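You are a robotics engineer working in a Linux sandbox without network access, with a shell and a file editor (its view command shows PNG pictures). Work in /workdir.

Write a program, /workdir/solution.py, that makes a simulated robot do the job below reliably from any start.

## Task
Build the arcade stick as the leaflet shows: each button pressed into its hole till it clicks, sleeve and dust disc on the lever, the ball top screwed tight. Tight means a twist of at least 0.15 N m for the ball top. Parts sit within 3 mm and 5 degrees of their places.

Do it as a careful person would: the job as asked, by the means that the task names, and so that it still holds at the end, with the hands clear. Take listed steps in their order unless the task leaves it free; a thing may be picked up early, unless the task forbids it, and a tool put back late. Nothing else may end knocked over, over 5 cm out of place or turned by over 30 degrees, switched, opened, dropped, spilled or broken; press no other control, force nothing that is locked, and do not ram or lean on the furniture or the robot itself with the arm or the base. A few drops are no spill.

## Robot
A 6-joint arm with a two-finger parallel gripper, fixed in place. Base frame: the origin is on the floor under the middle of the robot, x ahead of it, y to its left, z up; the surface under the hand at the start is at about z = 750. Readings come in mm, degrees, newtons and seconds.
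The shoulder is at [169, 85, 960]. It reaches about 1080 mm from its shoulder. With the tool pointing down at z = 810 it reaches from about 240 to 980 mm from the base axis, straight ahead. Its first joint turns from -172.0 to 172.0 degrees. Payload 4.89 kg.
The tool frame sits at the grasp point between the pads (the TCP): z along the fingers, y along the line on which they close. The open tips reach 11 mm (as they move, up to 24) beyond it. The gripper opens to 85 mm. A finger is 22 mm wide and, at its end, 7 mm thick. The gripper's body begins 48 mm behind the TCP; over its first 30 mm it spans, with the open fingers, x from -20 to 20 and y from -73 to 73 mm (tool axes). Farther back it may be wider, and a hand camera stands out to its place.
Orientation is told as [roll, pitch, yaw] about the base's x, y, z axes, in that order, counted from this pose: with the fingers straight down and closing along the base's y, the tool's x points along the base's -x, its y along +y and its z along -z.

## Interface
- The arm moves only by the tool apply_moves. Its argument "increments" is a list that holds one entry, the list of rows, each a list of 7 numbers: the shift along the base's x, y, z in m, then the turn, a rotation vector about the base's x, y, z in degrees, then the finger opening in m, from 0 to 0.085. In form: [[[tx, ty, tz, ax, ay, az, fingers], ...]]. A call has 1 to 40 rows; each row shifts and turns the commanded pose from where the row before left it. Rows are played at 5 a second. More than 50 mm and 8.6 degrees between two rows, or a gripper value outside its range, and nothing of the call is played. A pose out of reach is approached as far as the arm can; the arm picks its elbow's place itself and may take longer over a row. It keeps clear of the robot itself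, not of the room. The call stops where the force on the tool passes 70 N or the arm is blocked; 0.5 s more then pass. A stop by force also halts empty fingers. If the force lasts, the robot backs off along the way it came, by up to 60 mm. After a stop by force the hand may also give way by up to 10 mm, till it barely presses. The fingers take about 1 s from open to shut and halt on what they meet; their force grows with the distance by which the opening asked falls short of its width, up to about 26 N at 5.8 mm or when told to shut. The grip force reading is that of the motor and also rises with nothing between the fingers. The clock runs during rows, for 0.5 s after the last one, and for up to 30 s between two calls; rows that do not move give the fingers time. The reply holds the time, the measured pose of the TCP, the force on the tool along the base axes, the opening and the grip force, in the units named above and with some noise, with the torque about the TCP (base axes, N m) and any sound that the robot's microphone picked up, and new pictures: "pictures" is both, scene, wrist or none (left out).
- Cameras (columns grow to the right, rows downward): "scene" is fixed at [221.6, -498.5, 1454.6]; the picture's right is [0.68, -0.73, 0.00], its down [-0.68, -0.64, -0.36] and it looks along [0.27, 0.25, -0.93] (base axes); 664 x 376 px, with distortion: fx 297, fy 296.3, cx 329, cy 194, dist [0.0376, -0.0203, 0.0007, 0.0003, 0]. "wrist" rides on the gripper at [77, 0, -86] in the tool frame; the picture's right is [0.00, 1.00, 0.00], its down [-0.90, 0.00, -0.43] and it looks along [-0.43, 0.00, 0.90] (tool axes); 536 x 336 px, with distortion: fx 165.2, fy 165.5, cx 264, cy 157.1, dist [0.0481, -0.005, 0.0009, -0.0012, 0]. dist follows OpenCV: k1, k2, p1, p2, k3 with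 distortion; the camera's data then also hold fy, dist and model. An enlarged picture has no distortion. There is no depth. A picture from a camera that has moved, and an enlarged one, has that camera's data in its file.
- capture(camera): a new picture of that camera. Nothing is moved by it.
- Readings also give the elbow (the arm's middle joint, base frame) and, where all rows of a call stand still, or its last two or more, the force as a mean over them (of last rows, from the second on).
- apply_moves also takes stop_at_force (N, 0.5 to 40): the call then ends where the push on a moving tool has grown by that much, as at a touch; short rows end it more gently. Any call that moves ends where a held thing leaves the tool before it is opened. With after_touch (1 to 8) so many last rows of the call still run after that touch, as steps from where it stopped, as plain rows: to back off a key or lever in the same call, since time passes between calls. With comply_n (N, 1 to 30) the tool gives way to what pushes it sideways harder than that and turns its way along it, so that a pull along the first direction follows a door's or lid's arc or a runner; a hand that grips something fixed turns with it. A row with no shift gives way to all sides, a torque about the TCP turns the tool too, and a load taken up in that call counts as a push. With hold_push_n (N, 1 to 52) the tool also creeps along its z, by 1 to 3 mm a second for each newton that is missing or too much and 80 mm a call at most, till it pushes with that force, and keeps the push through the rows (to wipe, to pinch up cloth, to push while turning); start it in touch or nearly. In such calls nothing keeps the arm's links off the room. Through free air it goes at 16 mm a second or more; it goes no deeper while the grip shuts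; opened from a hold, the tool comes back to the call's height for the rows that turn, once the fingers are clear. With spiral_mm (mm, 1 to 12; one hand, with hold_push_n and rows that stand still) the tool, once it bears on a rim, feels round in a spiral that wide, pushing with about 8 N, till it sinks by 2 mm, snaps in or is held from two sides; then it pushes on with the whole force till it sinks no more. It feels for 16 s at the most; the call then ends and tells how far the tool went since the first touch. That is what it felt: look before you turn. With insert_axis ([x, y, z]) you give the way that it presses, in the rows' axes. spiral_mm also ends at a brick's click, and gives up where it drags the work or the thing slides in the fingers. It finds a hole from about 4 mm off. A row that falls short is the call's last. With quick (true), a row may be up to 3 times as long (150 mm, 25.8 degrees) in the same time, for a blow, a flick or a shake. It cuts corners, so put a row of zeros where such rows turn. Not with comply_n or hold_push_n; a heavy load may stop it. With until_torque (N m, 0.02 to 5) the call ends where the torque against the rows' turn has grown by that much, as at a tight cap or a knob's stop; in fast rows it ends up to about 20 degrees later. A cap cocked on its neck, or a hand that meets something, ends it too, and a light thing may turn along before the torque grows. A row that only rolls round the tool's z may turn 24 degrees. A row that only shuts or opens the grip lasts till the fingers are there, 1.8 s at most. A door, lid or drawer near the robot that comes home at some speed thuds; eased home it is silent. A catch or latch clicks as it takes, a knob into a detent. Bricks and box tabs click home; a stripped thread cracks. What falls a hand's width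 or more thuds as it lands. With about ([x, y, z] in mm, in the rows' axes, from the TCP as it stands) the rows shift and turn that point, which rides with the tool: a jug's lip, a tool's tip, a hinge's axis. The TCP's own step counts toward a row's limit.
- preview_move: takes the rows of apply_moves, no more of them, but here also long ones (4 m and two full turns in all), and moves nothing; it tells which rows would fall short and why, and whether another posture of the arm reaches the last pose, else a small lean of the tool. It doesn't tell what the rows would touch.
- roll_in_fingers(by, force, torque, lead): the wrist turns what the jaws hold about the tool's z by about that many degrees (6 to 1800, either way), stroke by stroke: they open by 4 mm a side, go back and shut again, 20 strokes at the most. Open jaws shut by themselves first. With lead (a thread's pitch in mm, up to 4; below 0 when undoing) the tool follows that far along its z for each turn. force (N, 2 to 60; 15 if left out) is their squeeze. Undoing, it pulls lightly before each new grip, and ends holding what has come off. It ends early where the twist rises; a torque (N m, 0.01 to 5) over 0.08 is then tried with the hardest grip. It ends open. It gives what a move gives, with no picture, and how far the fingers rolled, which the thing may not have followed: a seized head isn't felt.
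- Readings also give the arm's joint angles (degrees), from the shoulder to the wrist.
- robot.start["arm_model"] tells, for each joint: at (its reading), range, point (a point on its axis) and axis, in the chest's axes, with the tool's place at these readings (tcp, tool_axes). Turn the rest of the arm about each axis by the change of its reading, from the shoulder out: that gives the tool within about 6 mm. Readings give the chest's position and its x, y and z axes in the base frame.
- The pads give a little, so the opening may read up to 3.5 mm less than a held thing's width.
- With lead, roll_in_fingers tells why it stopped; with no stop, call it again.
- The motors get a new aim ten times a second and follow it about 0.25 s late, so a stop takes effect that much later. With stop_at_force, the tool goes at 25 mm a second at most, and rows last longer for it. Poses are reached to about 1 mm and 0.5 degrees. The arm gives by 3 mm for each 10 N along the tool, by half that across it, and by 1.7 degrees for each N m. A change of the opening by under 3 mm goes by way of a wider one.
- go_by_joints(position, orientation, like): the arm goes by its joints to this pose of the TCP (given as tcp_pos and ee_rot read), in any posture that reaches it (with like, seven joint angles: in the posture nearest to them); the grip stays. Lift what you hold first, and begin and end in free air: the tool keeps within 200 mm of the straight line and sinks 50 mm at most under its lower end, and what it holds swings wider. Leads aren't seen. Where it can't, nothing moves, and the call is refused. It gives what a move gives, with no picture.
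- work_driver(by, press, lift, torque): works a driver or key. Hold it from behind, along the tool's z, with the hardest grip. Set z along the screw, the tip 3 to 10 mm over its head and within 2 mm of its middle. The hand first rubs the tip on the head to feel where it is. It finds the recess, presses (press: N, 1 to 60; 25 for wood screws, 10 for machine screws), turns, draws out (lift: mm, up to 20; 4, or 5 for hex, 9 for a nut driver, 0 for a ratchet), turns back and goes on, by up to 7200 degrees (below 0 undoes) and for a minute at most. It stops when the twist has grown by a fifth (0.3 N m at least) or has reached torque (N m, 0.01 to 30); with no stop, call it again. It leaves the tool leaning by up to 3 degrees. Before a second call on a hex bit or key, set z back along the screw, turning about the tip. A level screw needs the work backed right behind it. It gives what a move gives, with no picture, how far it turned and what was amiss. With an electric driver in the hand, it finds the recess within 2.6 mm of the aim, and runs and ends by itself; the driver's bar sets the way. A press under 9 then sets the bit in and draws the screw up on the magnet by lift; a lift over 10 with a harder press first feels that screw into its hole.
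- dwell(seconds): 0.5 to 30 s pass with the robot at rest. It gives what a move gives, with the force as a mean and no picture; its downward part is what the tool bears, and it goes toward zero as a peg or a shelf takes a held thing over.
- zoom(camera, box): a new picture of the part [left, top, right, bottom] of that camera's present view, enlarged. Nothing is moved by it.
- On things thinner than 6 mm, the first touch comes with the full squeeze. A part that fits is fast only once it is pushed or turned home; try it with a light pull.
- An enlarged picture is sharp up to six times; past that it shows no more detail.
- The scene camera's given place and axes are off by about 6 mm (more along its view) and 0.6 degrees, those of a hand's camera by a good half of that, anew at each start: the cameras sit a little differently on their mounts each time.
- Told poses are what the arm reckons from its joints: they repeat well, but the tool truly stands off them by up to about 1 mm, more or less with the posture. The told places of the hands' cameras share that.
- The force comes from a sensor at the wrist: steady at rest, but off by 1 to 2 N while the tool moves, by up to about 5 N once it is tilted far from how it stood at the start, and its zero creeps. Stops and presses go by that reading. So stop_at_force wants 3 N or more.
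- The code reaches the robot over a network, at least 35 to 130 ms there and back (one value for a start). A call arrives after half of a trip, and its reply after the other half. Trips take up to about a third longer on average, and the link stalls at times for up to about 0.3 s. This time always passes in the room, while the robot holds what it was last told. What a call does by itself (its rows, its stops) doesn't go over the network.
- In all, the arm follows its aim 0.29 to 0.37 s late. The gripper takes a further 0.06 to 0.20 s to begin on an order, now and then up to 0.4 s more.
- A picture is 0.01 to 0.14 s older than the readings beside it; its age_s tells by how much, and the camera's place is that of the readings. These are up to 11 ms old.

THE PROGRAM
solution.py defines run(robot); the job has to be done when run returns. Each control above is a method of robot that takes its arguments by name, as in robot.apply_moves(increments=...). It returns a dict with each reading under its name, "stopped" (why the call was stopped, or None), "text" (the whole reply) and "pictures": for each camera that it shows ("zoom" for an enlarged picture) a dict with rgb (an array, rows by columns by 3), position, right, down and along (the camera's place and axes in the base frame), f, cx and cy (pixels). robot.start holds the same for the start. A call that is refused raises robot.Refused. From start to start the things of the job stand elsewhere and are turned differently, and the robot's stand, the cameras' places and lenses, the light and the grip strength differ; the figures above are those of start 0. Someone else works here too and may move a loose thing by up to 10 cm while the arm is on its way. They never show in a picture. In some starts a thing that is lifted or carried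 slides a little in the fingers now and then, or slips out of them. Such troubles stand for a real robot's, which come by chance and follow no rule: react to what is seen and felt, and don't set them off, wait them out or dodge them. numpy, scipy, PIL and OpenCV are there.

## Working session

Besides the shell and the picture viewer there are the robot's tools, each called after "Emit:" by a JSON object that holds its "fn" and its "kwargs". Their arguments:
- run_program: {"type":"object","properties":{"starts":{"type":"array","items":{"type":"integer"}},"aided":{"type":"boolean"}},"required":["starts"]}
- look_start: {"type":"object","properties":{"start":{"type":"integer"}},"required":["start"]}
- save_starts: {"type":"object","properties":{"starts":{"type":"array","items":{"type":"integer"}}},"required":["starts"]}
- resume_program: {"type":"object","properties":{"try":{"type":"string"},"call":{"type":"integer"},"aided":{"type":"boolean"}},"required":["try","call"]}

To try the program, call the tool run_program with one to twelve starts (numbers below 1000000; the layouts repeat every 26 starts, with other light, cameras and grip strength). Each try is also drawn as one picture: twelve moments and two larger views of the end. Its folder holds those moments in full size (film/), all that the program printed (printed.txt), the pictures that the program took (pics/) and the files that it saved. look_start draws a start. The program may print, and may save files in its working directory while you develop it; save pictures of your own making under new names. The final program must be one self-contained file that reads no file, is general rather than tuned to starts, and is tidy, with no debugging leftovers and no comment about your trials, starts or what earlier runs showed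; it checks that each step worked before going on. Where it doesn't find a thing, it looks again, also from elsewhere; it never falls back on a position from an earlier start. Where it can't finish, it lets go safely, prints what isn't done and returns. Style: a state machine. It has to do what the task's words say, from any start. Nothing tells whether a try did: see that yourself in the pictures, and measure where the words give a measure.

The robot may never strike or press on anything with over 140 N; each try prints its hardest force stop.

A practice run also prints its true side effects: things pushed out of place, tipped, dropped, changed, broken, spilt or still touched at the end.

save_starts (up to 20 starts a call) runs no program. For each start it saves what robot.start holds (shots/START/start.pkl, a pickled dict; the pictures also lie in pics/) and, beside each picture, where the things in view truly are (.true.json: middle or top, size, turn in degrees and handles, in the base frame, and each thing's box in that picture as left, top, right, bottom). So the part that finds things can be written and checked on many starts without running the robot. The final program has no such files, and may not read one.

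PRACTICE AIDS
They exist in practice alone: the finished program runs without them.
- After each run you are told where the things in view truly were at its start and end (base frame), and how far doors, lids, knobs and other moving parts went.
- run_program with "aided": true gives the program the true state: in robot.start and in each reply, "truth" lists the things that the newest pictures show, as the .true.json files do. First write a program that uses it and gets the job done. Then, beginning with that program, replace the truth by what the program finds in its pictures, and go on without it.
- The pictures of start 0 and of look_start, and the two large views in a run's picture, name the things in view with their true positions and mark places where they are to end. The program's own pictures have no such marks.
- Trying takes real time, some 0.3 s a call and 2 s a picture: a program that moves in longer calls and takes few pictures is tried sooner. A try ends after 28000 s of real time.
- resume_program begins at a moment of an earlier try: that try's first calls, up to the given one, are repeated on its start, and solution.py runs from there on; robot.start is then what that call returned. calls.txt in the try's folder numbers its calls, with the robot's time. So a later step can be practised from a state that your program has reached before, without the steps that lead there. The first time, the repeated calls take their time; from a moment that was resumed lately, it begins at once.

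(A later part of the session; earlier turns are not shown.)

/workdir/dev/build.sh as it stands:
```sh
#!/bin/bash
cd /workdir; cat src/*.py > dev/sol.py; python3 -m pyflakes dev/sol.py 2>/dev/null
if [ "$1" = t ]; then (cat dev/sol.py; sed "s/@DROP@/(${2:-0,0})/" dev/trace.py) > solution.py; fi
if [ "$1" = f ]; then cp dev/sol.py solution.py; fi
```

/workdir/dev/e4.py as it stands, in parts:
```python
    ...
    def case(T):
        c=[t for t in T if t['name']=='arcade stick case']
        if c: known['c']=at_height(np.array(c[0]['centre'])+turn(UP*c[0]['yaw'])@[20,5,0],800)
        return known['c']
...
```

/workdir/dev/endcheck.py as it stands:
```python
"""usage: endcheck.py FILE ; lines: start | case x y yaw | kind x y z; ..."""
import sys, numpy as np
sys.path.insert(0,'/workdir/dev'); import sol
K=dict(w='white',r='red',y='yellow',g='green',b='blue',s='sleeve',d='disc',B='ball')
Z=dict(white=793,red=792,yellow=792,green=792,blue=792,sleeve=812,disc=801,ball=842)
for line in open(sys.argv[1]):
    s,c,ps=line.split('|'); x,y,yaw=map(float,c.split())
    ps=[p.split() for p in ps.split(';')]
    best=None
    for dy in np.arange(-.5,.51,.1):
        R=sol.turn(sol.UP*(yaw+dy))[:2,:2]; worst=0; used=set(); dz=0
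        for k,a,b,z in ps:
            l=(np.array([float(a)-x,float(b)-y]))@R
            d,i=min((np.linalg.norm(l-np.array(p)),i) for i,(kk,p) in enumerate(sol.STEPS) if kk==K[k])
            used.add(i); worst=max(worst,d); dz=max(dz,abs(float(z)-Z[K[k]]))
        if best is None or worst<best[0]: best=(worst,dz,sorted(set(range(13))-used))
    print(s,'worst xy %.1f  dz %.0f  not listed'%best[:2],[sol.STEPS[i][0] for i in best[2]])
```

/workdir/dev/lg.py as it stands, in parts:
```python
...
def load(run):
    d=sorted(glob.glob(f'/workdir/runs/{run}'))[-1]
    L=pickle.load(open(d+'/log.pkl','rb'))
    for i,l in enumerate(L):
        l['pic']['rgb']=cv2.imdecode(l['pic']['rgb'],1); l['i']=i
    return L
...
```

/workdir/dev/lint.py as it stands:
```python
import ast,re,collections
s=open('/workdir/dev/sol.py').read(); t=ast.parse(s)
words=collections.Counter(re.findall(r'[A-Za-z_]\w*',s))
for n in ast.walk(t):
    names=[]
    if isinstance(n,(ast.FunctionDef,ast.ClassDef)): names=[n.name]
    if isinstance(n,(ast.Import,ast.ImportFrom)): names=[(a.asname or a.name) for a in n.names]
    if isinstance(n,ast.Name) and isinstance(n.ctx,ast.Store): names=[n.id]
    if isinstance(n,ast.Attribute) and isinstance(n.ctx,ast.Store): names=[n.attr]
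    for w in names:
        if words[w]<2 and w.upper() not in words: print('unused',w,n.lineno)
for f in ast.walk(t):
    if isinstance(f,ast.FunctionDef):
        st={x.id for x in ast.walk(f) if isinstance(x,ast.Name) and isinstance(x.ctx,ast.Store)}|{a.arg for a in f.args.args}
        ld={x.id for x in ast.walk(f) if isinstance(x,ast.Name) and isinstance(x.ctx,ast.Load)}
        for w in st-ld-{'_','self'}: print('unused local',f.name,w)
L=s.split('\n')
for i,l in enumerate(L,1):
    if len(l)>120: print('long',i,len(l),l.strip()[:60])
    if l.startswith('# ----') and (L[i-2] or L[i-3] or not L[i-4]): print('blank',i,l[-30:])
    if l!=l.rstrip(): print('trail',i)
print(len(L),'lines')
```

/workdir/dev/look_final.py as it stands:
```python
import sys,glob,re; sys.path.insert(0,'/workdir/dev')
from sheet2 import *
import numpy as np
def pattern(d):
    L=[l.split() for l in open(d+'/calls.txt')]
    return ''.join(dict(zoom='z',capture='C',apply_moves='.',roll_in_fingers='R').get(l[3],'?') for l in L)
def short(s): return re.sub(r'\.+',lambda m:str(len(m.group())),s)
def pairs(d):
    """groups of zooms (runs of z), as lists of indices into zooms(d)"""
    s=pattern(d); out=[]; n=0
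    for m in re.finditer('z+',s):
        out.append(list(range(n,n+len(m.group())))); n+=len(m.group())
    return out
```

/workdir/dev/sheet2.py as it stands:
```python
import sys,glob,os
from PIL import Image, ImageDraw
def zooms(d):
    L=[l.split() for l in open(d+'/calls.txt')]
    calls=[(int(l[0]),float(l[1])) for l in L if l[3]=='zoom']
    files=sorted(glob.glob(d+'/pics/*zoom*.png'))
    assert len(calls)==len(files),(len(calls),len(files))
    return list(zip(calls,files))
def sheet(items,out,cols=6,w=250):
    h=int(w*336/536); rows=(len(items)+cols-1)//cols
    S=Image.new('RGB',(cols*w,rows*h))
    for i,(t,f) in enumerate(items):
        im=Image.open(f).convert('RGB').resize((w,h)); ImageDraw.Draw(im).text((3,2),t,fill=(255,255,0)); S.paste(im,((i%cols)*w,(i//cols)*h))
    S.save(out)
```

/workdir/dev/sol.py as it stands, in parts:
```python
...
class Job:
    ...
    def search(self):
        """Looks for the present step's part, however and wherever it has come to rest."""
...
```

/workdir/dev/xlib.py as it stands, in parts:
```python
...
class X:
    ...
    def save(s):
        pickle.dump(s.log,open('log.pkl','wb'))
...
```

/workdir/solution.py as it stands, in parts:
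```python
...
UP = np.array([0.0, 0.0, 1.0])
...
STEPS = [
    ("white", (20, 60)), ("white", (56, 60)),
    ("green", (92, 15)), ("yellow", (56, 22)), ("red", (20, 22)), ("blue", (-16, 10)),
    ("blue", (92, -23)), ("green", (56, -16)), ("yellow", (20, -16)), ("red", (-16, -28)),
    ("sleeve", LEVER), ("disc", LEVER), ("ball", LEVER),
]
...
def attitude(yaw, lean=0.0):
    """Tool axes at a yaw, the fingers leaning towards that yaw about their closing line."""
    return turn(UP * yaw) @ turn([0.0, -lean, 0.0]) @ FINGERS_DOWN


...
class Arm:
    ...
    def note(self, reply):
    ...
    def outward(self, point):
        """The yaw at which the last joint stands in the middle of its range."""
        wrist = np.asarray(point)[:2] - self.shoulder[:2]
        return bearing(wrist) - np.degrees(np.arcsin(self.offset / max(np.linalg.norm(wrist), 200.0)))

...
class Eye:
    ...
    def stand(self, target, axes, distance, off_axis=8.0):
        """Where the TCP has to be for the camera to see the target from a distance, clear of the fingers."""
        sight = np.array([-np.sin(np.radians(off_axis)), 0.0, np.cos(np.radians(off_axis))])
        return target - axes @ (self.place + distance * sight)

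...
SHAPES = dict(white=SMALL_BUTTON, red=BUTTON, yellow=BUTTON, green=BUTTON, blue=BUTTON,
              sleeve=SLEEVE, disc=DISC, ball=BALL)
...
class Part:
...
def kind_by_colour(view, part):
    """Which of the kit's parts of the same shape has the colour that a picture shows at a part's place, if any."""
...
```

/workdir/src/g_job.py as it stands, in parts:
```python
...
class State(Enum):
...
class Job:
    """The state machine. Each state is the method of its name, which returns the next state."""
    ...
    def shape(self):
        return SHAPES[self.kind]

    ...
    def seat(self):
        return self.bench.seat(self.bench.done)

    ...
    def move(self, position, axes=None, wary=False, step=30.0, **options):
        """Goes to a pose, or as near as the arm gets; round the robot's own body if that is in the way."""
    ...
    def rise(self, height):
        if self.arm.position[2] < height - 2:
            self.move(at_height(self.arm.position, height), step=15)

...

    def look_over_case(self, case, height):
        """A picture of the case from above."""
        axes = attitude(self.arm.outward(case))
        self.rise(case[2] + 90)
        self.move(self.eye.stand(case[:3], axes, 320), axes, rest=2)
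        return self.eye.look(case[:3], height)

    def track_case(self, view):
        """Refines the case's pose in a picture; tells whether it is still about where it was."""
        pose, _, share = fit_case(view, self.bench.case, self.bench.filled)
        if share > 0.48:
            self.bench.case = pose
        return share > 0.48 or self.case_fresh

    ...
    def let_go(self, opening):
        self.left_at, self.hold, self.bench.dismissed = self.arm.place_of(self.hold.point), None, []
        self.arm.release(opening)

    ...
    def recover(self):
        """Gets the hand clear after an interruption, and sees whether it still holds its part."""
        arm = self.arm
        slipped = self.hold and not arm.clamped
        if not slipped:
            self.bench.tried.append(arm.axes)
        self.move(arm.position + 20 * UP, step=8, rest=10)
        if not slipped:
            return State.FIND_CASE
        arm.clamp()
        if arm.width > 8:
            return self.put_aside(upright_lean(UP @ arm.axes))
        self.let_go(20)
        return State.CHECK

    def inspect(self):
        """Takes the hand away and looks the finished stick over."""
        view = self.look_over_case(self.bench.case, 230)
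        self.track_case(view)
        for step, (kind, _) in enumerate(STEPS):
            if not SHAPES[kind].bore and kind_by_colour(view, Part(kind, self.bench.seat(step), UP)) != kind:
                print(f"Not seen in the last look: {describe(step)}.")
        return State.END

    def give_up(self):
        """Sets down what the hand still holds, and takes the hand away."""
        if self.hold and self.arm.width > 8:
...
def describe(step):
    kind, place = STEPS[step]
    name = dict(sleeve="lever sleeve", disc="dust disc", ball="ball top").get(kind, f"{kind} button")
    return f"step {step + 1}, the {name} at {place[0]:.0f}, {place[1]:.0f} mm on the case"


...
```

Emit:
{"fn": "run_program", "kwargs": {"starts": [1019,1020,1021,1022,1023,1024,1025], "aided": false}}

```text
start 1019: the program ran to its end; ended at 963 s after 419 calls; force stops 0; side effects: none; picture: runs/036_start1019/film.png
truly, at the start (base frame, mm): arcade stick case middle [534.0, 320.0, 792.0], turned -169.0 degrees; lever sleeve middle [603.0, 508.0, 762.0], turned -164.0 degrees; dust disc middle [832.0, 263.0, 764.0], turned -83.0 degrees; blue arcade button middle [760.0, 318.0, 766.0], turned -95.0 degrees; red arcade button middle [849.0, 621.0, 766.0], turned -1.0 degrees; yellow arcade button middle [824.0, 567.0, 766.0], turned 3.0 degrees; green arcade button middle [768.0, 661.0, 766.0], turned 16.0 degrees; red arcade button middle [763.0, 253.0, 766.0], turned 41.0 degrees; yellow arcade button middle [742.0, 393.0, 766.0], turned -15.0 degrees; green arcade button middle [721.0, 456.0, 766.0], turned -85.0 degrees; blue arcade button middle [803.0, 497.0, 766.0], turned -179.0 degrees; small white button middle [798.0, 373.0, 764.0], turned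 -91.0 degrees; small white button middle [646.0, 494.0, 764.0], turned -27.0 degrees; ball top middle [839.0, 207.0, 772.0], turned -83.0 degrees; thumb nut middle [575.0, 129.0, 756.0], turned -90.0 degrees; thumb nut middle [625.0, 129.0, 756.0], turned -90.0 degrees
truly, at the end (base frame, mm): arcade stick case middle [534.0, 320.0, 792.0], turned -169.0 degrees; lever sleeve middle [607.0, 338.0, 812.0], turned -167.0 degrees; dust disc middle [607.0, 339.0, 801.0], turned -83.0 degrees; blue arcade button middle [551.0, 313.0, 792.0], turned -100.0 degrees; red arcade button middle [544.0, 351.0, 792.0], turned -73.0 degrees; yellow arcade button middle [511.0, 332.0, 792.0], turned -42.0 degrees; green arcade button middle [476.0, 325.0, 792.0], turned 160.0 degrees; red arcade button middle [518.0, 295.0, 792.0], turned 78.0 degrees; yellow arcade button middle [483.0, 288.0, 792.0], turned -64.0 degrees; green arcade button middle [446.0, 288.0, 792.0], turned -88.0 degrees; blue arcade button middle [439.0, 325.0, 792.0], turned -119.0 degrees; small white button middle [490.0, 251.0, 793.0], turned -94.0 degrees; small white button middle [525.0, 258.0, 793.0], turned -28.0 degrees; ball top middle [607.0, 339.0, 842.0], turned -103.0 degrees; thumb nut middle [575.0, 179.0, 756.0], turned -90.0 degrees; thumb nut middle [625.0, 179.0, 756.0], turned -90.0 degrees

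start 1020: the program ran to its end; ended at 860 s after 428 calls; force stops 0; side effects: none; picture: runs/036_start1020/film.png
truly, at the start (base frame, mm): arcade stick case middle [433.0, 527.0, 792.0], turned -44.0 degrees; lever sleeve middle [624.0, 652.0, 762.0], turned -84.0 degrees; dust disc middle [644.0, 589.0, 764.0], turned -45.0 degrees; blue arcade button middle [587.0, 558.0, 766.0], turned -139.0 degrees; red arcade button middle [261.0, 691.0, 766.0], turned -3.0 degrees; yellow arcade button middle [373.0, 712.0, 766.0], turned -172.0 degrees; green arcade button middle [441.0, 795.0, 766.0], turned 62.0 degrees; red arcade button middle [513.0, 661.0, 766.0], turned -177.0 degrees; yellow arcade button middle [585.0, 678.0, 766.0], turned -21.0 degrees; green arcade button middle [314.0, 641.0, 766.0], turned -112.0 degrees; blue arcade button middle [454.0, 706.0, 766.0], turned -157.0 degrees; small white button middle [519.0, 739.0, 764.0], turned 20.0 degrees; small white button middle [341.0, 779.0, 764.0], turned -124.0 degrees; ball top middle [669.0, 502.0, 767.0], turned 43.0 degrees; thumb nut middle [528.0, 356.0, 756.0], turned -45.0 degrees
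truly, at the end (base frame, mm): arcade stick case middle [433.0, 527.0, 792.0], turned -44.0 degrees; dust disc middle [375.0, 577.0, 801.0], turned -46.0 degrees; blue arcade button middle [428.0, 546.0, 792.0], turned 178.0 degrees; red arcade button middle [402.0, 518.0, 792.0], turned -116.0 degrees; yellow arcade button middle [489.0, 505.0, 792.0], turned -141.0 degrees; green arcade button middle [463.0, 477.0, 792.0], turned -5.0 degrees; red arcade button middle [463.0, 529.0, 792.0], turned 133.0 degrees; yellow arcade button middle [436.0, 502.0, 792.0], turned 36.0 degrees; green arcade button middle [510.0, 475.0, 792.0], turned -141.0 degrees; blue arcade button middle [484.0, 447.0, 792.0], turned -156.0 degrees; small white button middle [489.0, 557.0, 793.0], turned 20.0 degrees; small white button middle [515.0, 532.0, 793.0], turned -123.0 degrees; ball top middle [375.0, 577.0, 842.0], turned 10.0 degrees; round cell middle [619.0, 436.0, 764.0], turned -45.0 degrees; thumb nut middle [563.0, 392.0, 756.0], turned -45.0 degrees; round cell middle [645.0, 463.0, 764.0], turned 135.0 degrees

start 1021: the program ran to its end; ended at 775 s after 373 calls; force stops 0; side effects: none; picture: runs/036_start1021/film.png
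truly, at the start (base frame, mm): arcade stick case middle [452.0, 364.0, 792.0], turned 82.0 degrees; lever sleeve middle [643.0, 372.0, 762.0], turned -42.0 degrees; dust disc middle [738.0, 330.0, 764.0], turned -84.0 degrees; blue arcade button middle [594.0, 433.0, 766.0], turned 85.0 degrees; red arcade button middle [533.0, 537.0, 766.0], turned 53.0 degrees; yellow arcade button middle [718.0, 681.0, 766.0], turned -102.0 degrees; green arcade button middle [661.0, 482.0, 766.0], turned 24.0 degrees; red arcade button middle [701.0, 424.0, 766.0], turned 89.0 degrees; yellow arcade button middle [663.0, 305.0, 766.0], turned 114.0 degrees; green arcade button middle [701.0, 545.0, 766.0], turned 107.0 degrees; blue arcade button middle [513.0, 670.0, 766.0], turned 31.0 degrees; small white button middle [509.0, 595.0, 764.0], turned -151.0 degrees; small white button middle [594.0, 293.0, 764.0], turned -143.0 degrees; ball top middle [743.0, 273.0, 772.0], turned -84.0 degrees; thumb nut middle [475.0, 179.0, 756.0], turned -90.0 degrees; thumb nut middle [475.0, 129.0, 756.0], turned -90.0 degrees
truly, at the end (base frame, mm): arcade stick case middle [452.0, 364.0, 792.0], turned 82.0 degrees; lever sleeve middle [445.0, 288.0, 812.0], turned -46.0 degrees; dust disc middle [445.0, 288.0, 801.0], turned -86.0 degrees; blue arcade button middle [440.0, 349.0, 792.0], turned 135.0 degrees; red arcade button middle [477.0, 344.0, 792.0], turned 155.0 degrees; yellow arcade button middle [470.0, 381.0, 792.0], turned -114.0 degrees; green arcade button middle [450.0, 457.0, 792.0], turned 28.0 degrees; red arcade button middle [433.0, 386.0, 792.0], turned 112.0 degrees; yellow arcade button middle [438.0, 422.0, 792.0], turned 132.0 degrees; green arcade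 button middle [475.0, 417.0, 792.0], turned 105.0 degrees; blue arcade button middle [487.0, 451.0, 792.0], turned -58.0 degrees; small white button middle [395.0, 392.0, 793.0], turned -152.0 degrees; small white button middle [400.0, 427.0, 793.0], turned -99.0 degrees; ball top middle [445.0, 288.0, 842.0], turned -108.0 degrees; thumb nut middle [475.0, 179.0, 756.0], turned -90.0 degrees; thumb nut middle [525.0, 179.0, 756.0], turned -90.0 degrees

start 1022: the program ran to its end; ended at 949 s after 444 calls; force stops 0; side effects: none; picture: runs/036_start1022/film.png
truly, at the start (base frame, mm): arcade stick case middle [504.0, 396.0, 792.0], turned -83.0 degrees; lever sleeve middle [711.0, 443.0, 762.0], turned -110.0 degrees; dust disc middle [772.0, 311.0, 764.0], turned -90.0 degrees; blue arcade button middle [632.0, 562.0, 766.0], turned -21.0 degrees; red arcade button middle [740.0, 729.0, 766.0], turned -106.0 degrees; yellow arcade button middle [699.0, 559.0, 766.0], turned -6.0 degrees; green arcade button middle [649.0, 455.0, 766.0], turned 21.0 degrees; red arcade button middle [714.0, 353.0, 766.0], turned 98.0 degrees; yellow arcade button middle [634.0, 395.0, 766.0], turned 88.0 degrees; green arcade button middle [777.0, 582.0, 766.0], turned 125.0 degrees; blue arcade button middle [620.0, 657.0, 766.0], turned -23.0 degrees; small white button middle [755.0, 523.0, 764.0], turned -156.0 degrees; small white button middle [576.0, 593.0, 764.0], turned 114.0 degrees; ball top middle [653.0, 331.0, 767.0], turned -145.0 degrees; fume fan base middle [552.0, 50.0, 787.0], turned -90.0 degrees; fan guard middle [665.0, 123.0, 765.0], turned -90.0 degrees
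truly, at the end (base frame, mm): arcade stick case middle [504.0, 396.0, 792.0], turned -83.0 degrees; dust disc middle [491.0, 471.0, 801.0], turned -69.0 degrees; blue arcade button middle [512.0, 413.0, 792.0], turned 39.0 degrees; red arcade button middle [474.0, 409.0, 792.0], turned -27.0 degrees; yellow arcade button middle [491.0, 374.0, 792.0], turned -7.0 degrees; green arcade button middle [530.0, 307.0, 792.0], turned 22.0 degrees; red arcade button middle [528.0, 379.0, 792.0], turned 38.0 degrees; yellow arcade button middle [533.0, 343.0, 792.0], turned 110.0 degrees; green arcade button middle [495.0, 339.0, 792.0], turned 74.0 degrees; blue arcade button middle [493.0, 302.0, 792.0], turned -82.0 degrees; small white button middle [566.0, 384.0, 793.0], turned -152.0 degrees; small white button middle [570.0, 348.0, 793.0], turned 141.0 degrees; ball top middle [491.0, 471.0, 842.0], turned -162.0 degrees; thumb nut middle [525.0, 229.0, 756.0], turned -90.0 degrees; thumb nut middle [575.0, 229.0, 756.0], turned -90.0 degrees; round cell middle [646.0, 221.0, 764.0], turned -90.0 degrees

start 1023: the program ran to its end; ended at 885 s after 415 calls; force stops 0; side effects: none; picture: runs/036_start1023/film.png
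truly, at the start (base frame, mm): arcade stick case middle [215.0, -544.0, 792.0], turned 90.0 degrees; lever sleeve middle [594.0, -692.0, 762.0], turned 39.0 degrees; dust disc middle [165.0, -785.0, 764.0], turned -179.0 degrees; blue arcade button middle [337.0, -574.0, 766.0], turned -119.0 degrees; red arcade button middle [343.0, -450.0, 766.0], turned -2.0 degrees; yellow arcade button middle [494.0, -654.0, 766.0], turned -123.0 degrees; green arcade button middle [299.0, -708.0, 766.0], turned -75.0 degrees; red arcade button middle [184.0, -717.0, 766.0], turned -41.0 degrees; yellow arcade button middle [392.0, -621.0, 766.0], turned -82.0 degrees; green arcade button middle [383.0, -791.0, 766.0], turned -68.0 degrees; blue arcade button middle [416.0, -700.0, 766.0], turned 89.0 degrees; small white button middle [311.0, -787.0, 764.0], turned 90.0 degrees; small white button middle [438.0, -785.0, 764.0], turned 16.0 degrees; ball top middle [258.0, -772.0, 767.0], turned 20.0 degrees; thumb nut middle [79.0, -575.0, 756.0], turned 180.0 degrees; round cell middle [71.0, -646.0, 764.0], turned -180.0 degrees
truly, at the end (base frame, mm): arcade stick case middle [215.0, -544.0, 792.0], turned 90.0 degrees; lever sleeve middle [219.0, -620.0, 812.0], turned 20.0 degrees; dust disc middle [219.0, -620.0, 801.0], turned -178.0 degrees; blue arcade button middle [238.0, -452.0, 792.0], turned -132.0 degrees; red arcade button middle [193.0, -524.0, 792.0], turned -5.0 degrees; yellow arcade button middle [193.0, -488.0, 792.0], turned 165.0 degrees; green arcade button middle [200.0, -452.0, 792.0], turned -75.0 degrees; red arcade button middle [243.0, -560.0, 792.0], turned 5.0 degrees; yellow arcade button middle [231.0, -524.0, 792.0], turned -82.0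 degrees; green arcade button middle [231.0, -488.0, 792.0], turned -117.0 degrees; blue arcade button middle [205.0, -560.0, 792.0], turned 86.0 degrees; small white button middle [155.0, -524.0, 793.0], turned 86.0 degrees; small white button middle [155.0, -488.0, 793.0], turned 17.0 degrees; ball top middle [219.0, -620.0, 842.0], turned 5.0 degrees; thumb nut middle [79.0, -575.0, 756.0], turned 180.0 degrees; thumb nut middle [79.0, -525.0, 756.0], turned 180.0 degrees
Not seen in the last look: step 3, the green button at 92, 15 mm on the case.

start 1024: the program ran to its end; ended at 849 s after 382 calls; force stops 0; side effects: none; picture: runs/036_start1024/film.png
truly, at the start (base frame, mm): arcade stick case middle [566.0, -286.0, 792.0], turned -136.0 degrees; lever sleeve middle [788.0, -357.0, 762.0], turned -138.0 degrees; dust disc middle [666.0, -509.0, 764.0], turned -146.0 degrees; blue arcade button middle [738.0, -111.0, 766.0], turned -42.0 degrees; red arcade button middle [818.0, -259.0, 766.0], turned -130.0 degrees; yellow arcade button middle [839.0, -321.0, 766.0], turned -126.0 degrees; green arcade button middle [720.0, -338.0, 766.0], turned -30.0 degrees; red arcade button middle [623.0, -420.0, 766.0], turned -15.0 degrees; yellow arcade button middle [764.0, -219.0, 766.0], turned -146.0 degrees; green arcade button middle [705.0, -182.0, 766.0], turned 127.0 degrees; blue arcade button middle [773.0, -311.0, 766.0], turned 132.0 degrees; small white button middle [746.0, -410.0, 764.0], turned 162.0 degrees; small white button middle [809.0, -171.0, 764.0], turned 5.0 degrees; ball top middle [685.0, -394.0, 767.0], turned -60.0 degrees
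truly, at the end (base frame, mm): arcade stick case middle [565.0, -286.0, 792.0], turned -135.0 degrees; dust disc middle [616.0, -230.0, 801.0], turned -146.0 degrees; blue arcade button middle [484.0, -334.0, 792.0], turned -112.0 degrees; red arcade button middle [557.0, -255.0, 792.0], turned 0.0 degrees; yellow arcade button middle [540.0, -289.0, 792.0], turned -96.0 degrees; green arcade button middle [510.0, -361.0, 792.0], turned -33.0 degrees; red arcade button middle [567.0, -316.0, 792.0], turned 35.0 degrees; yellow arcade button middle [541.0, -341.0, 792.0], turned -121.0 degrees; green arcade button middle [514.0, -314.0, 792.0], turned 119.0 degrees; blue arcade button middle [584.0, -282.0, 792.0], turned 71.0 degrees; small white button middle [593.0, -343.0, 793.0], turned 160.0 degrees; small white button middle [568.0, -368.0, 793.0], turned 8.0 degrees; ball top middle [617.0, -230.0, 842.0], turned -61.0 degrees; thumb nut middle [462.0, -422.0, 756.0], turned -135.0 degrees; round cell middle [507.0, -477.0, 764.0], turned -135.0 degrees; thumb nut middle [427.0, -386.0, 756.0], turned -135.0 degrees

start 1025: the program ran to its end; ended at 1075 s after 534 calls; force stops 0; side effects: none; picture: runs/036_start1025/film.png
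truly, at the start (base frame, mm): arcade stick case middle [380.0, 552.0, 792.0], turned 86.0 degrees; lever sleeve middle [549.0, 416.0, 762.0], turned -19.0 degrees; dust disc middle [729.0, 373.0, 764.0], turned -96.0 degrees; blue arcade button middle [554.0, 555.0, 766.0], turned 78.0 degrees; red arcade button middle [616.0, 436.0, 766.0], turned 64.0 degrees; yellow arcade button middle [611.0, 659.0, 766.0], turned 166.0 degrees; green arcade button middle [696.0, 492.0, 766.0], turned 8.0 degrees; red arcade button middle [581.0, 348.0, 766.0], turned 54.0 degrees; yellow arcade button middle [726.0, 746.0, 766.0], turned 155.0 degrees; green arcade button middle [451.0, 365.0, 766.0], turned 70.0 degrees; blue arcade button middle [659.0, 599.0, 766.0], turned 158.0 degrees; small white button middle [534.0, 624.0, 764.0], turned -70.0 degrees; small white button middle [511.0, 476.0, 764.0], turned 156.0 degrees; ball top middle [723.0, 316.0, 772.0], turned -96.0 degrees
truly, at the end (base frame, mm): arcade stick case middle [380.0, 552.0, 792.0], turned 86.0 degrees; dust disc middle [379.0, 476.0, 801.0], turned -36.0 degrees; blue arcade button middle [410.0, 642.0, 792.0], turned 60.0 degrees; red arcade button middle [407.0, 534.0, 792.0], turned -6.0 degrees; yellow arcade button middle [363.0, 609.0, 792.0], turned 166.0 degrees; green arcade button middle [400.0, 606.0, 792.0], turned 18.0 degrees; red arcade button middle [360.0, 573.0, 792.0], turned 73.0 degrees; yellow arcade button middle [398.0, 571.0, 792.0], turned 163.0 degrees; green arcade button middle [372.0, 645.0, 792.0], turned 72.0 degrees; blue arcade button middle [369.0, 537.0, 792.0], turned -153.0 degrees; small white button middle [322.0, 576.0, 793.0], turned -70.0 degrees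; small white button middle [325.0, 612.0, 793.0], turned 176.0 degrees; ball top middle [379.0, 476.0, 842.0], turned -96.0 degrees; thumb nut middle [475.0, 279.0, 756.0], turned -90.0 degrees; thumb nut middle [525.0, 279.0, 756.0], turned -90.0 degrees; thumb nut middle [475.0, 229.0, 756.0], turned -90.0 degrees
```

```bash
cd /workdir && cat > /tmp/e035.txt <<'E'
1012|304 -502 -38|d 241 -458 801;b 362 -576 792;r 333 -497 792;y 361 -519 792;g 338 -549 792;r 274 -514 792;y 310 -527 792;g 385 -547 792;b 297 -484 792;w 356 -467 793;w 385 -489 793;B 241 -458 842
1013|588 418 -87|d 580 494 801;b 569 325 792;r 610 399 792;y 572 397 792;g 607 327 792;r 559 433 792;y 612 363 792;g 574 361 792;b 597 435 792;w 648 401 793;w 650 365 793;B 580 494 842
1014|524 -362 -135|d 575 -305 801;b 543 -358 792;r 516 -331 792;y 499 -365 792;g 470 -438 792;r 526 -392 792;y 500 -417 792;g 474 -390 792;b 443 -411 792;w 553 -418 793;w 527 -444 793;B 575 -305 842
1015|335 -473 -87|d 326 -397 801;b 344 -456 792;r 306 -458 792;y 320 -494 792;g 355 -564 792;r 358 -491 792;y 360 -527 792;g 322 -529 792;b 317 -566 792;w 396 -489 793;w 398 -525 793;B 327 -397 842
1016|341 454 136|d 399 404 801;b 291 534 792;r 372 463 792;y 338 479 792;g 312 504 792;r 312 452 792;y 286 477 792;g 265 507 792;b 346 435 792;w 259 449 793;w 285 424 793;B 399 404 842
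1017|502 512 -94|s 504 588 812;d 504 588 801;b 513 527 792;r 476 530 792;y 485 494 792;g 482 458 792;r 523 491 792;y 520 455 792;g 510 419 792;b 472 422 792;w 558 452 793;w 561 488 793;B 504 588 842
1018|563 378 -9|d 487 386 801;b 650 340 792;r 542 353 792;y 621 391 792;g 656 378 792;r 586 396 792;y 580 359 792;g 615 353 792;b 548 390 792;w 628 428 793;w 592 434 793;B 487 386 842
1019|534 320 -169|s 607 338 812;d 607 339 801;b 551 313 792;r 544 351 792;y 511 332 792;g 476 325 792;r 518 295 792;y 483 288 792;g 446 288 792;b 439 325 792;w 490 251 793;w 525 258 793;B 607 339 842
1020|433 527 -44|d 375 577 801;b 428 546 792;r 402 518 792;y 489 505 792;g 463 477 792;r 463 529 792;y 436 502 792;g 510 475 792;b 484 447 792;w 489 557 793;w 515 532 793;B 375 577 842
1021|452 364 82|s 445 288 812;d 445 288 801;b 440 349 792;r 477 344 792;y 470 381 792;g 450 457 792;r 433 386 792;y 438 422 792;g 475 417 792;b 487 451 792;w 395 392 793;w 400 427 793;B 445 288 842
1022|504 396 -83|d 491 471 801;b 512 413 792;r 474 409 792;y 491 374 792;g 530 307 792;r 528 379 792;y 533 343 792;g 495 339 792;b 493 302 792;w 566 384 793;w 570 348 793;B 491 471 842
1023|215 -544 90|s 219 -620 812;d 219 -620 801;b 238 -452 792;r 193 -524 792;y 193 -488 792;g 200 -452 792;r 243 -560 792;y 231 -524 792;g 231 -488 792;b 205 -560 792;w 155 -524 793;w 155 -488 793;B 219 -620 842
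1024|565 -286 -135|d 616 -230 801;b 484 -334 792;r 557 -255 792;y 540 -289 792;g 510 -361 792;r 567 -316 792;y 541 -341 792;g 514 -314 792;b 584 -282 792;w 593 -343 793;w 568 -368 793;B 617 -230 842
1025|380 552 86|d 379 476 801;b 410 642 792;r 407 534 792;y 363 609 792;g 400 606 792;r 360 573 792;y 398 571 792;g 372 645 792;b 369 537 792;w 322 576 793;w 325 612 793;B 379 476 842
E
python3 dev/endcheck.py /tmp/e035.txt; cat runs/03[56]_*/printed.txt
python3 - <<'E'
import sys,glob; sys.path.insert(0,'/workdir/dev')
from look_final import *
for d in sorted(glob.glob('/workdir/runs/03[56]_*')):
    print(d[-4:], short(pattern(d))[25:])
Image.open(zooms('/workdir/runs/036_start1023')[-1][1]).save('/tmp/last1023.png')
E
```

```text
1012 worst xy 0.8  dz 0  not listed ['sleeve']
1013 worst xy 0.9  dz 0  not listed ['sleeve']
1014 worst xy 0.9  dz 0  not listed ['sleeve']
1015 worst xy 0.8  dz 0  not listed ['sleeve']
1016 worst xy 0.8  dz 0  not listed ['sleeve']
1017 worst xy 0.9  dz 0  not listed []
1018 worst xy 0.9  dz 0  not listed ['sleeve']
1019 worst xy 1.1  dz 0  not listed []
1020 worst xy 0.8  dz 0  not listed ['sleeve']
1021 worst xy 1.1  dz 0  not listed []
1022 worst xy 0.6  dz 0  not listed ['sleeve']
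1023 worst xy 0.0  dz 0  not listed []
1024 worst xy 0.8  dz 0  not listed ['sleeve']
1025 worst xy 0.8  dz 0  not listed ['sleeve']
Not seen in the last look: step 3, the green button at 92, 15 mm on the case.
1012 3zz1zz2zz1zz2zz1zz3z5zz18z15zz9z5zz10z6zz17z5zz9z7zz17z6zz18z5zz20z7zz17z6zz13z13zz5zz3z6zz9zz3z1z7zz10RRR3zz1z
1013 3zz1zz2zz1zz2zz1zz3z8zz13z5zz21z8zz13z6zz17z5zz10z6zz17z6zz18z7zz18z7zz11z11zz18z5zz8zz3z6zz7zz3z16z5z5z5z4z5z6zz2RRR3zz1z
1014 3zz1zz2zz1zz3zz1zz3z7zz18z7zz11z5zz13z6zz10z5zz17z8zz10z5zz10z8zz10z7zz21z10zz15z7zz5zz3z7zz11zz3z1z9zz3RRR3zz1z
1015 3zz1zz3zz1zz3zz1zz3z5zz13z5zz15z5zz9z6zz11z5zz9z7zz10z7zz21z7zz18z8zz21z6zz19z8zz5zz3z6zz9zz3z1z16z4z4z14z5z5z4z4z4z5zz10RRR3zz1z
1016 2zz1zz2zz1zz3zz1zz3z5zz9z11zz21z6zz18z12zz16z5zz18z6zz18z6zz10z8zz18z7zz17z11zz1zz1zz1z2zz1z3z16z6zz13z5zz15zz3z5zz10zz2z15z4z4z4z4z4z4z7zz5RRR3zz1z
1017 3zz1zz2zz1zz3z6zz15z11zz11z5zz17z6zz13z6zz18z8zz10z5zz13z5zz18z8zz18z14zz13z7zz13zz3z5zz5zz3z1z7zz10RRR3zz1z
1018 2zz1zz3zz1zz3z6zz10z7zz9z5zz14z5zz10z3z7zz17z6zz11z7zz18z10zz10z10zz13z5zz19z5zz5zz3z5zz5zz2z1z7zz6RRR3zz1z
1019 3zz1zz3zz1zz3zz1zz3z5zz10z10zz12z7zz16z6zz10z6zz13z6zz10z8zz1zz1z2z7zz10z7zz13z7zz14z4zz1z3z10zz2z2zz1z3z18z6zz21z5zz6zz3z8zz10zz3z1z5zz2RRR3zz1z
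1020 3zz1zz2zz1zz3zz1zz3z5zz18z5zz21z6zz18z7zz14z6zz14z7zz10z5zz18z8zz18z7zz19z8zz18z5zz13zz3z5zz5zz3z16z5z5z4z4z4z12zz2RRR3zz1z
1021 2zz1zz2zz1zz2zz3z6zz13z8zz19z5zz14z9zz12z7zz10z7zz11z14zz16z7zz18z5zz17z7zz21z6zz9zz3z9zz6zz3z1z5zz5RRR3zz1z
1022 3zz1zz2zz1zz2zz3z5zz18z7zz18z5zz14z6zz18z7zz16z6zz20z9zz11z7zz19z5zz18z7zz19z6z1zz1z3z5zz10zz3z7zz6zz3z13z4z4z4z4z4z4z5zz10RRR3zz1z
1023 3zz1zz3zz1zz3zz1zz3z5zz11z5zz16z5zz18z9zz18z7zz12z5zz13z5zz17z8zz18z10zz10z7zz18z10zz14zz3z5zz5zz3z13z4z4z4z4z4z4z7zz2RRR3zz1z
1024 3zz1zz2zz1zz3zz1zz3z8zz14z5zz11z6zz11z7zz11z7zz12z10zz11z10zz11z5zz10z7zz14z7zz16z5zz12zz3z6zz6zz3z14z5z5z4z4z4z6zz2RRR3zz1z
1025 3zz1zz2zz1zz2zz1zz2zz1zz2zz1zz3z5zz14z6zz11z5zz19z13zz10z6zz17z6zz10z7zz11z7zz12z6z4zz1z3z7zz13z14zz17z5zz5zz2z9zz1zz1z3z10zz2zz1z3z12zz2zz1z3z4z4z4z3zz1z3z11zz1zz1z3z4z4z8z2z1z2zz1z2z1z2zz11zz3z1z7zz2RRR3zz1z
```

View /tmp/last1023.png

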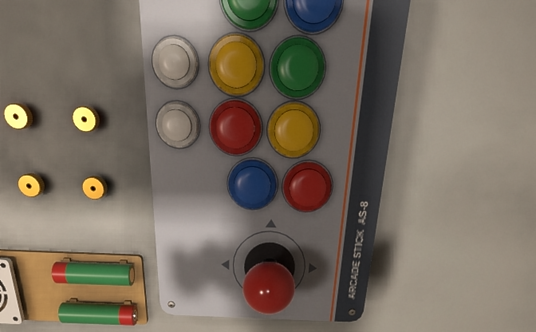

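```bash
cd /workdir && python3 - <<'E'
import sys,glob; sys.path.insert(0,'/workdir/dev')
from look_final import *
d='/workdir/runs/036_start1025'; z=zooms(d); p=pattern(d)
m=re.search(r'z\.{9}zz\.zz\.z\.{3}z\.{10}zz',p); i=p[:m.start()].count('z')
it=[('1025 #%d %.0fs'%c,f) for c,f in z[i:-6]]
print(len(it)); sheet(it,'/tmp/ev.png',8,190)
E
```

```text
47
```

View /tmp/ev.png

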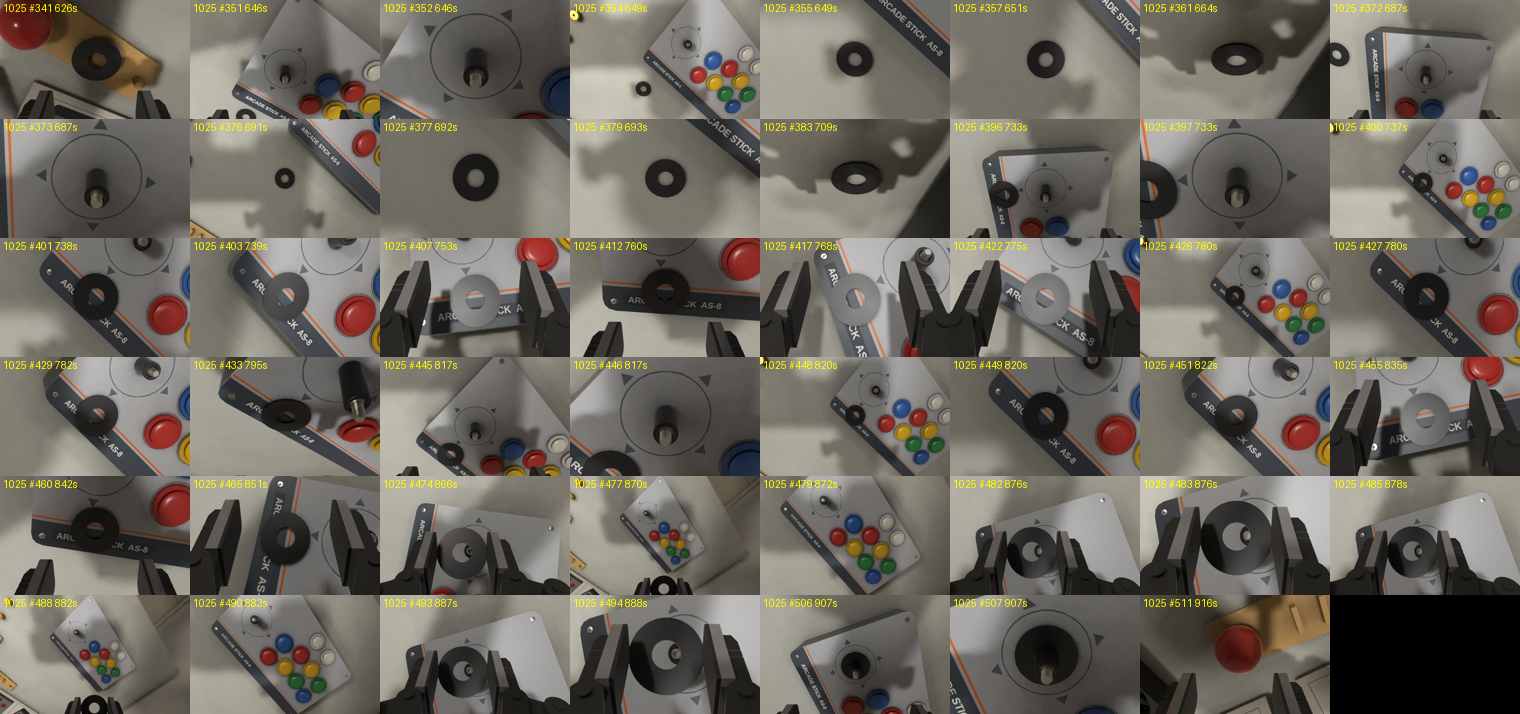

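```bash
cd /workdir && python3 - <<'E'
L=[l.split() for l in open('/workdir/runs/036_start1025/calls.txt')]
t={int(l[0]):float(l[1]) for l in L}
for a,b in ((341,351),(361,372),(383,396),(433,445),(465,474)):
    print(' '.join(f"{n}:{t[n]-t[n-1]:.1f}" for n in range(a+1,b)))
E
ls dev; grep -l "FORCED DROP" runs/*/printed.txt | wc -l
python3 - <<'E'
# all flat disc grasps in traced runs, and what followed
import glob,re
n=0
for f in sorted(glob.glob('/workdir/runs/0[23]*/printed.txt')):
    T=open(f).read().splitlines()
    for i,l in enumerate(T):
        m=re.search(r'grasp\(c\S+ (\S+) \[\s*(\S+)\s+\S+\s+(\S+)\s*\] w38',l)
        if m and abs(float(m.group(2)))>9:
            nxt=[x.split()[1] if x.startswith('[') else 'FORCED' for x in T[i+1:i+40] if x.startswith('[') or 'FORCED' in x][:4]
            print(f.split('/')[3],m.group(1),' '.join(nxt))
E
```

```text
342:1.7 343:2.6 344:1.5 345:2.5 346:4.5 347:3.3 348:0.9 349:1.4 350:1.7
362:1.7 363:4.2 364:0.9 365:1.7 366:3.5 367:3.3 368:1.7 369:1.6 370:2.3 371:1.3
384:1.7 385:4.2 386:1.0 387:1.9 388:2.7 389:1.0 390:1.8 391:3.3 392:1.5 393:1.3 394:2.4 395:1.3
434:1.6 435:4.3 436:0.9 437:2.6 438:1.3 439:3.4 440:1.5 441:1.3 442:1.3 443:2.4 444:1.3
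466:1.8 467:4.5 468:1.0 469:1.7 470:2.1 471:1.0 472:1.3 473:1.3
build.sh
cals.pkl
e1.py
e2.py
e3.py
e4.py
e5.py
endcheck.py
lg.py
lint.py
look_final.py
mkset.py
ml.py
mont.py
negpairs.pkl
p.py
res.sh
seq.py
set.pkl
sheet2.py
sol.py
t1.py
t10.py
t11.py
t12.py
t13.py
t14.py
t15.py
t16.py
t17.py
t18.py
t19.py
t2.py
t20.py
t21.py
t22.py
t23.py
t3.pkl
t3.py
t4.py
t5.pkl
t5.py
t6.py
t7.py
t8.pkl
t8.py
t9.py
t_cal.py
t_case.py
trace.py
vis0.py
x_disc.py
x_drop.py
x_lever.py
x_resume.py
x_s.py
xlib.py
33
022_start33 yaw120lean36 grasp align lower check
022_start53 yaw-78lean-50 grasp align lower check
023_start69 yaw42lean36 grasp align lower check
028_start108 yaw48lean-50 grasp align lower check
028_start111 yaw18lean36 grasp recover check search
028_start111 yaw18lean36 grasp recover check search
028_start111 yaw18lean36 grasp align lower recover
028_start114 yaw-48lean-43 grasp recover check search
028_start114 yaw-46lean-43 grasp align recover check
028_start114 yaw120lean-36 grasp approach grasp align
028_start114 yaw-66lean-36 grasp align lower check
028_start116 yaw60lean36 grasp align lower recover
028_start122 yaw-78lean36 grasp align lower check
030_start132 yaw66lean36 grasp align lower check
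031_start165 yaw-72lean-36 grasp align lower recover
031_start175 yaw60lean-36 grasp align align align
```

```bash
cd /workdir && cp -r src bak/src_g && python3 - <<'E'
p='src/g_job.py'
s=open(p).read()
old='''        for step, (kind, _) in enumerate(STEPS):
            if not SHAPES[kind].bore and kind_by_colour(view, Part(kind, self.bench.seat(step), UP)) != kind:
                print(f"Not seen in the last look: {describe(step)}.")
'''
new='''        for step, (kind, _) in enumerate(STEPS):
            part = Part(kind, self.bench.seat(step), UP)
            if part.shape.bore or kind_by_colour(view, part) == kind:
                continue
            if kind_by_colour(self.look_over(part.middle, 90), part) != kind:
                print(f"Not seen in the last look: {describe(step)}.")
'''
assert s.count(old)==1; s=s.replace(old,new)
old=s[s.index('    def look_over_case(self'):s.index('    def track_case(self')]
new='''    def look_over(self, place, height):
        """A picture from above of a place on the case."""
        axes = attitude(self.arm.outward(place))
        self.rise(place[2] + 90)
        self.move(self.eye.stand(place[:3], axes, 320), axes, rest=2)
        return self.eye.look(place[:3], height)

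'''
s=s.replace(old,new).replace('look_over_case(','look_over(')
old='''        self.let_go(20)
        return State.CHECK
'''
new='''        print(f"Slipped out of the fingers: {describe(self.bench.done)}.")
        self.let_go(20)
        return State.CHECK
'''
assert s.count(old)==1; s=s.replace(old,new)
open(p,'w').write(s)
E
dev/build.sh f && python3 dev/lint.py && diff bak/final_032.py solution.py; cp solution.py bak/final_037.py
# the second look is exercised from the end of 1023, where the green button was cut off
cat >> solution.py <<'E'


def run(robot):
    import pickle
    now = robot.start
    robot.start = pickle.load(open("/workdir/shots/9/start.pkl", "rb"))
    job = Job(robot)
    job.arm.note(now)
    job.bench.case, job.bench.done, job.calibrated = np.array([215.0, -544.0, 800.0, 90.0]), 13, True
    look = Job.look_over
    def traced(self, place, height):
        print("look", np.round(place), height)
        return look(self, place, height)
    Job.look_over = traced
    print(job.inspect())
E
tail -n 3 runs/036_start1023/calls.txt; ls shots | tr '\n' ' '
```

```text
1803 lines
1341,1346c1341,1346
<     def look_over_case(self, case, height):
<         """A picture of the case from above."""
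<         axes = attitude(self.arm.outward(case))
<         self.rise(case[2] + 90)
<         self.move(self.eye.stand(case[:3], axes, 320), axes, rest=2)
<         return self.eye.look(case[:3], height)
---
>     def look_over(self, place, height):
>         """A picture from above of a place on the case."""
>         axes = attitude(self.arm.outward(place))
>         self.rise(place[2] + 90)
>         self.move(self.eye.stand(place[:3], axes, 320), axes, rest=2)
>         return self.eye.look(place[:3], height)
1375c1375
<             score, pose = search_case(self.look_over_case(guess, 380), guess[2], guess, 260, bench.filled)
---
>             score, pose = search_case(self.look_over(guess, 380), guess[2], guess, 260, bench.filled)
1378c1378
<             view = self.look_over_case(pose, 230)
---
>             view = self.look_over(pose, 230)
1769a1770
>         print(f"Slipped out of the fingers: {describe(self.bench.done)}.")
1775c1776
<         view = self.look_over_case(self.bench.case, 230)
---
>         view = self.look_over(self.bench.case, 230)
1778c1779,1782
<             if not SHAPES[kind].bore and kind_by_colour(view, Part(kind, self.bench.seat(step), UP)) != kind:
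---
>             part = Part(kind, self.bench.seat(step), UP)
>             if part.shape.bore or kind_by_colour(view, part) == kind:
>                 continue
>             if kind_by_colour(self.look_over(part.middle, 90), part) != kind:
413 882.1 s zoom
414 884.6 s apply_moves
415 884.7 s zoom
0 1 10 11 12 13 14 15 16 17 18 19 2 20 21 22 23 24 25 3 4 5 6 7 8 9 98 
```

Emit:
{"fn": "resume_program", "kwargs": {"try": "036_start1023", "call": 413}}

```text
start 1023: the program ran to its end; ended at 885 s after 2 calls; force stops 0; side effects: none; picture: runs/037_start1023/film.png
truly, at the start (base frame, mm): arcade stick case middle [215.0, -544.0, 792.0], turned 90.0 degrees; lever sleeve middle [594.0, -692.0, 762.0], turned 39.0 degrees; dust disc middle [165.0, -785.0, 764.0], turned -179.0 degrees; blue arcade button middle [337.0, -574.0, 766.0], turned -119.0 degrees; red arcade button middle [343.0, -450.0, 766.0], turned -2.0 degrees; yellow arcade button middle [494.0, -654.0, 766.0], turned -123.0 degrees; green arcade button middle [299.0, -708.0, 766.0], turned -75.0 degrees; red arcade button middle [184.0, -717.0, 766.0], turned -41.0 degrees; yellow arcade button middle [392.0, -621.0, 766.0], turned -82.0 degrees; green arcade button middle [383.0, -791.0, 766.0], turned -68.0 degrees; blue arcade button middle [416.0, -700.0, 766.0], turned 89.0 degrees; small white button middle [311.0, -787.0, 764.0], turned 90.0 degrees; small white button middle [438.0, -785.0, 764.0], turned 16.0 degrees; ball top middle [258.0, -772.0, 767.0], turned 20.0 degrees; thumb nut middle [79.0, -575.0, 756.0], turned 180.0 degrees; round cell middle [71.0, -646.0, 764.0], turned -180.0 degrees
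truly, at the end (base frame, mm): arcade stick case middle [215.0, -544.0, 792.0], turned 90.0 degrees; lever sleeve middle [219.0, -620.0, 812.0], turned 20.0 degrees; dust disc middle [219.0, -620.0, 801.0], turned -178.0 degrees; blue arcade button middle [238.0, -452.0, 792.0], turned -132.0 degrees; red arcade button middle [193.0, -524.0, 792.0], turned -5.0 degrees; yellow arcade button middle [193.0, -488.0, 792.0], turned 165.0 degrees; green arcade button middle [200.0, -452.0, 792.0], turned -75.0 degrees; red arcade button middle [243.0, -560.0, 792.0], turned 5.0 degrees; yellow arcade button middle [231.0, -524.0, 792.0], turned -82.0 degrees; green arcade button middle [231.0, -488.0, 792.0], turned -117.0 degrees; blue arcade button middle [205.0, -560.0, 792.0], turned 86.0 degrees; small white button middle [155.0, -524.0, 793.0], turned 86.0 degrees; small white button middle [155.0, -488.0, 793.0], turned 17.0 degrees; ball top middle [219.0, -620.0, 842.0], turned 5.0 degrees; thumb nut middle [79.0, -575.0, 756.0], turned 180.0 degrees; thumb nut middle [79.0, -525.0, 756.0], turned 180.0 degrees
look [ 215. -544.  800.   90.] 230
State.END
```

```bash
cd /workdir && sed -i 's/return look(self, place, height)/return look(self, place, 70 if height == 230 else height)/' solution.py && tail -n 6 solution.py
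```

```text
    look = Job.look_over
    def traced(self, place, height):
        print("look", np.round(place), height)
        return look(self, place, 70 if height == 230 else height)
    Job.look_over = traced
    print(job.inspect())
```

Emit:
{"fn": "resume_program", "kwargs": {"try": "036_start1023", "call": 413}}

```text
start 1023: the program ran to its end; ended at 891 s after 8 calls; force stops 0; side effects: none; picture: runs/038_start1023/film.png
truly, at the start (base frame, mm): arcade stick case middle [215.0, -544.0, 792.0], turned 90.0 degrees; lever sleeve middle [594.0, -692.0, 762.0], turned 39.0 degrees; dust disc middle [165.0, -785.0, 764.0], turned -179.0 degrees; blue arcade button middle [337.0, -574.0, 766.0], turned -119.0 degrees; red arcade button middle [343.0, -450.0, 766.0], turned -2.0 degrees; yellow arcade button middle [494.0, -654.0, 766.0], turned -123.0 degrees; green arcade button middle [299.0, -708.0, 766.0], turned -75.0 degrees; red arcade button middle [184.0, -717.0, 766.0], turned -41.0 degrees; yellow arcade button middle [392.0, -621.0, 766.0], turned -82.0 degrees; green arcade button middle [383.0, -791.0, 766.0], turned -68.0 degrees; blue arcade button middle [416.0, -700.0, 766.0], turned 89.0 degrees; small white button middle [311.0, -787.0, 764.0], turned 90.0 degrees; small white button middle [438.0, -785.0, 764.0], turned 16.0 degrees; ball top middle [258.0, -772.0, 767.0], turned 20.0 degrees; thumb nut middle [79.0, -575.0, 756.0], turned 180.0 degrees; round cell middle [71.0, -646.0, 764.0], turned -180.0 degrees
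truly, at the end (base frame, mm): arcade stick case middle [215.0, -544.0, 792.0], turned 90.0 degrees; dust disc middle [219.0, -620.0, 801.0], turned -178.0 degrees; blue arcade button middle [238.0, -452.0, 792.0], turned -132.0 degrees; red arcade button middle [193.0, -524.0, 792.0], turned -5.0 degrees; yellow arcade button middle [193.0, -488.0, 792.0], turned 165.0 degrees; green arcade button middle [200.0, -452.0, 792.0], turned -75.0 degrees; red arcade button middle [243.0, -560.0, 792.0], turned 5.0 degrees; yellow arcade button middle [231.0, -524.0, 792.0], turned -82.0 degrees; green arcade button middle [231.0, -488.0, 792.0], turned -117.0 degrees; blue arcade button middle [205.0, -560.0, 792.0], turned 86.0 degrees; small white button middle [155.0, -524.0, 793.0], turned 86.0 degrees; small white button middle [155.0, -488.0, 793.0], turned 17.0 degrees; ball top middle [219.0, -620.0, 842.0], turned 5.0 degrees; round cell middle [71.0, -646.0, 764.0], turned -180.0 degrees; round cell middle [71.0, -684.0, 764.0], turned 0.0 degrees; thumb nut middle [79.0, -575.0, 756.0], turned 180.0 degrees
look [ 215. -544.  800.   90.] 230
look [ 199. -450.  804.] 90
look [ 237. -450.  804.] 90
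look [ 217. -618.  843.] 90
State.END
```

```bash
cd /workdir && dev/build.sh f && cmp solution.py bak/final_037.py && tail -n 4 solution.py
```

```text
def run(robot):
    Job(robot).run()
```

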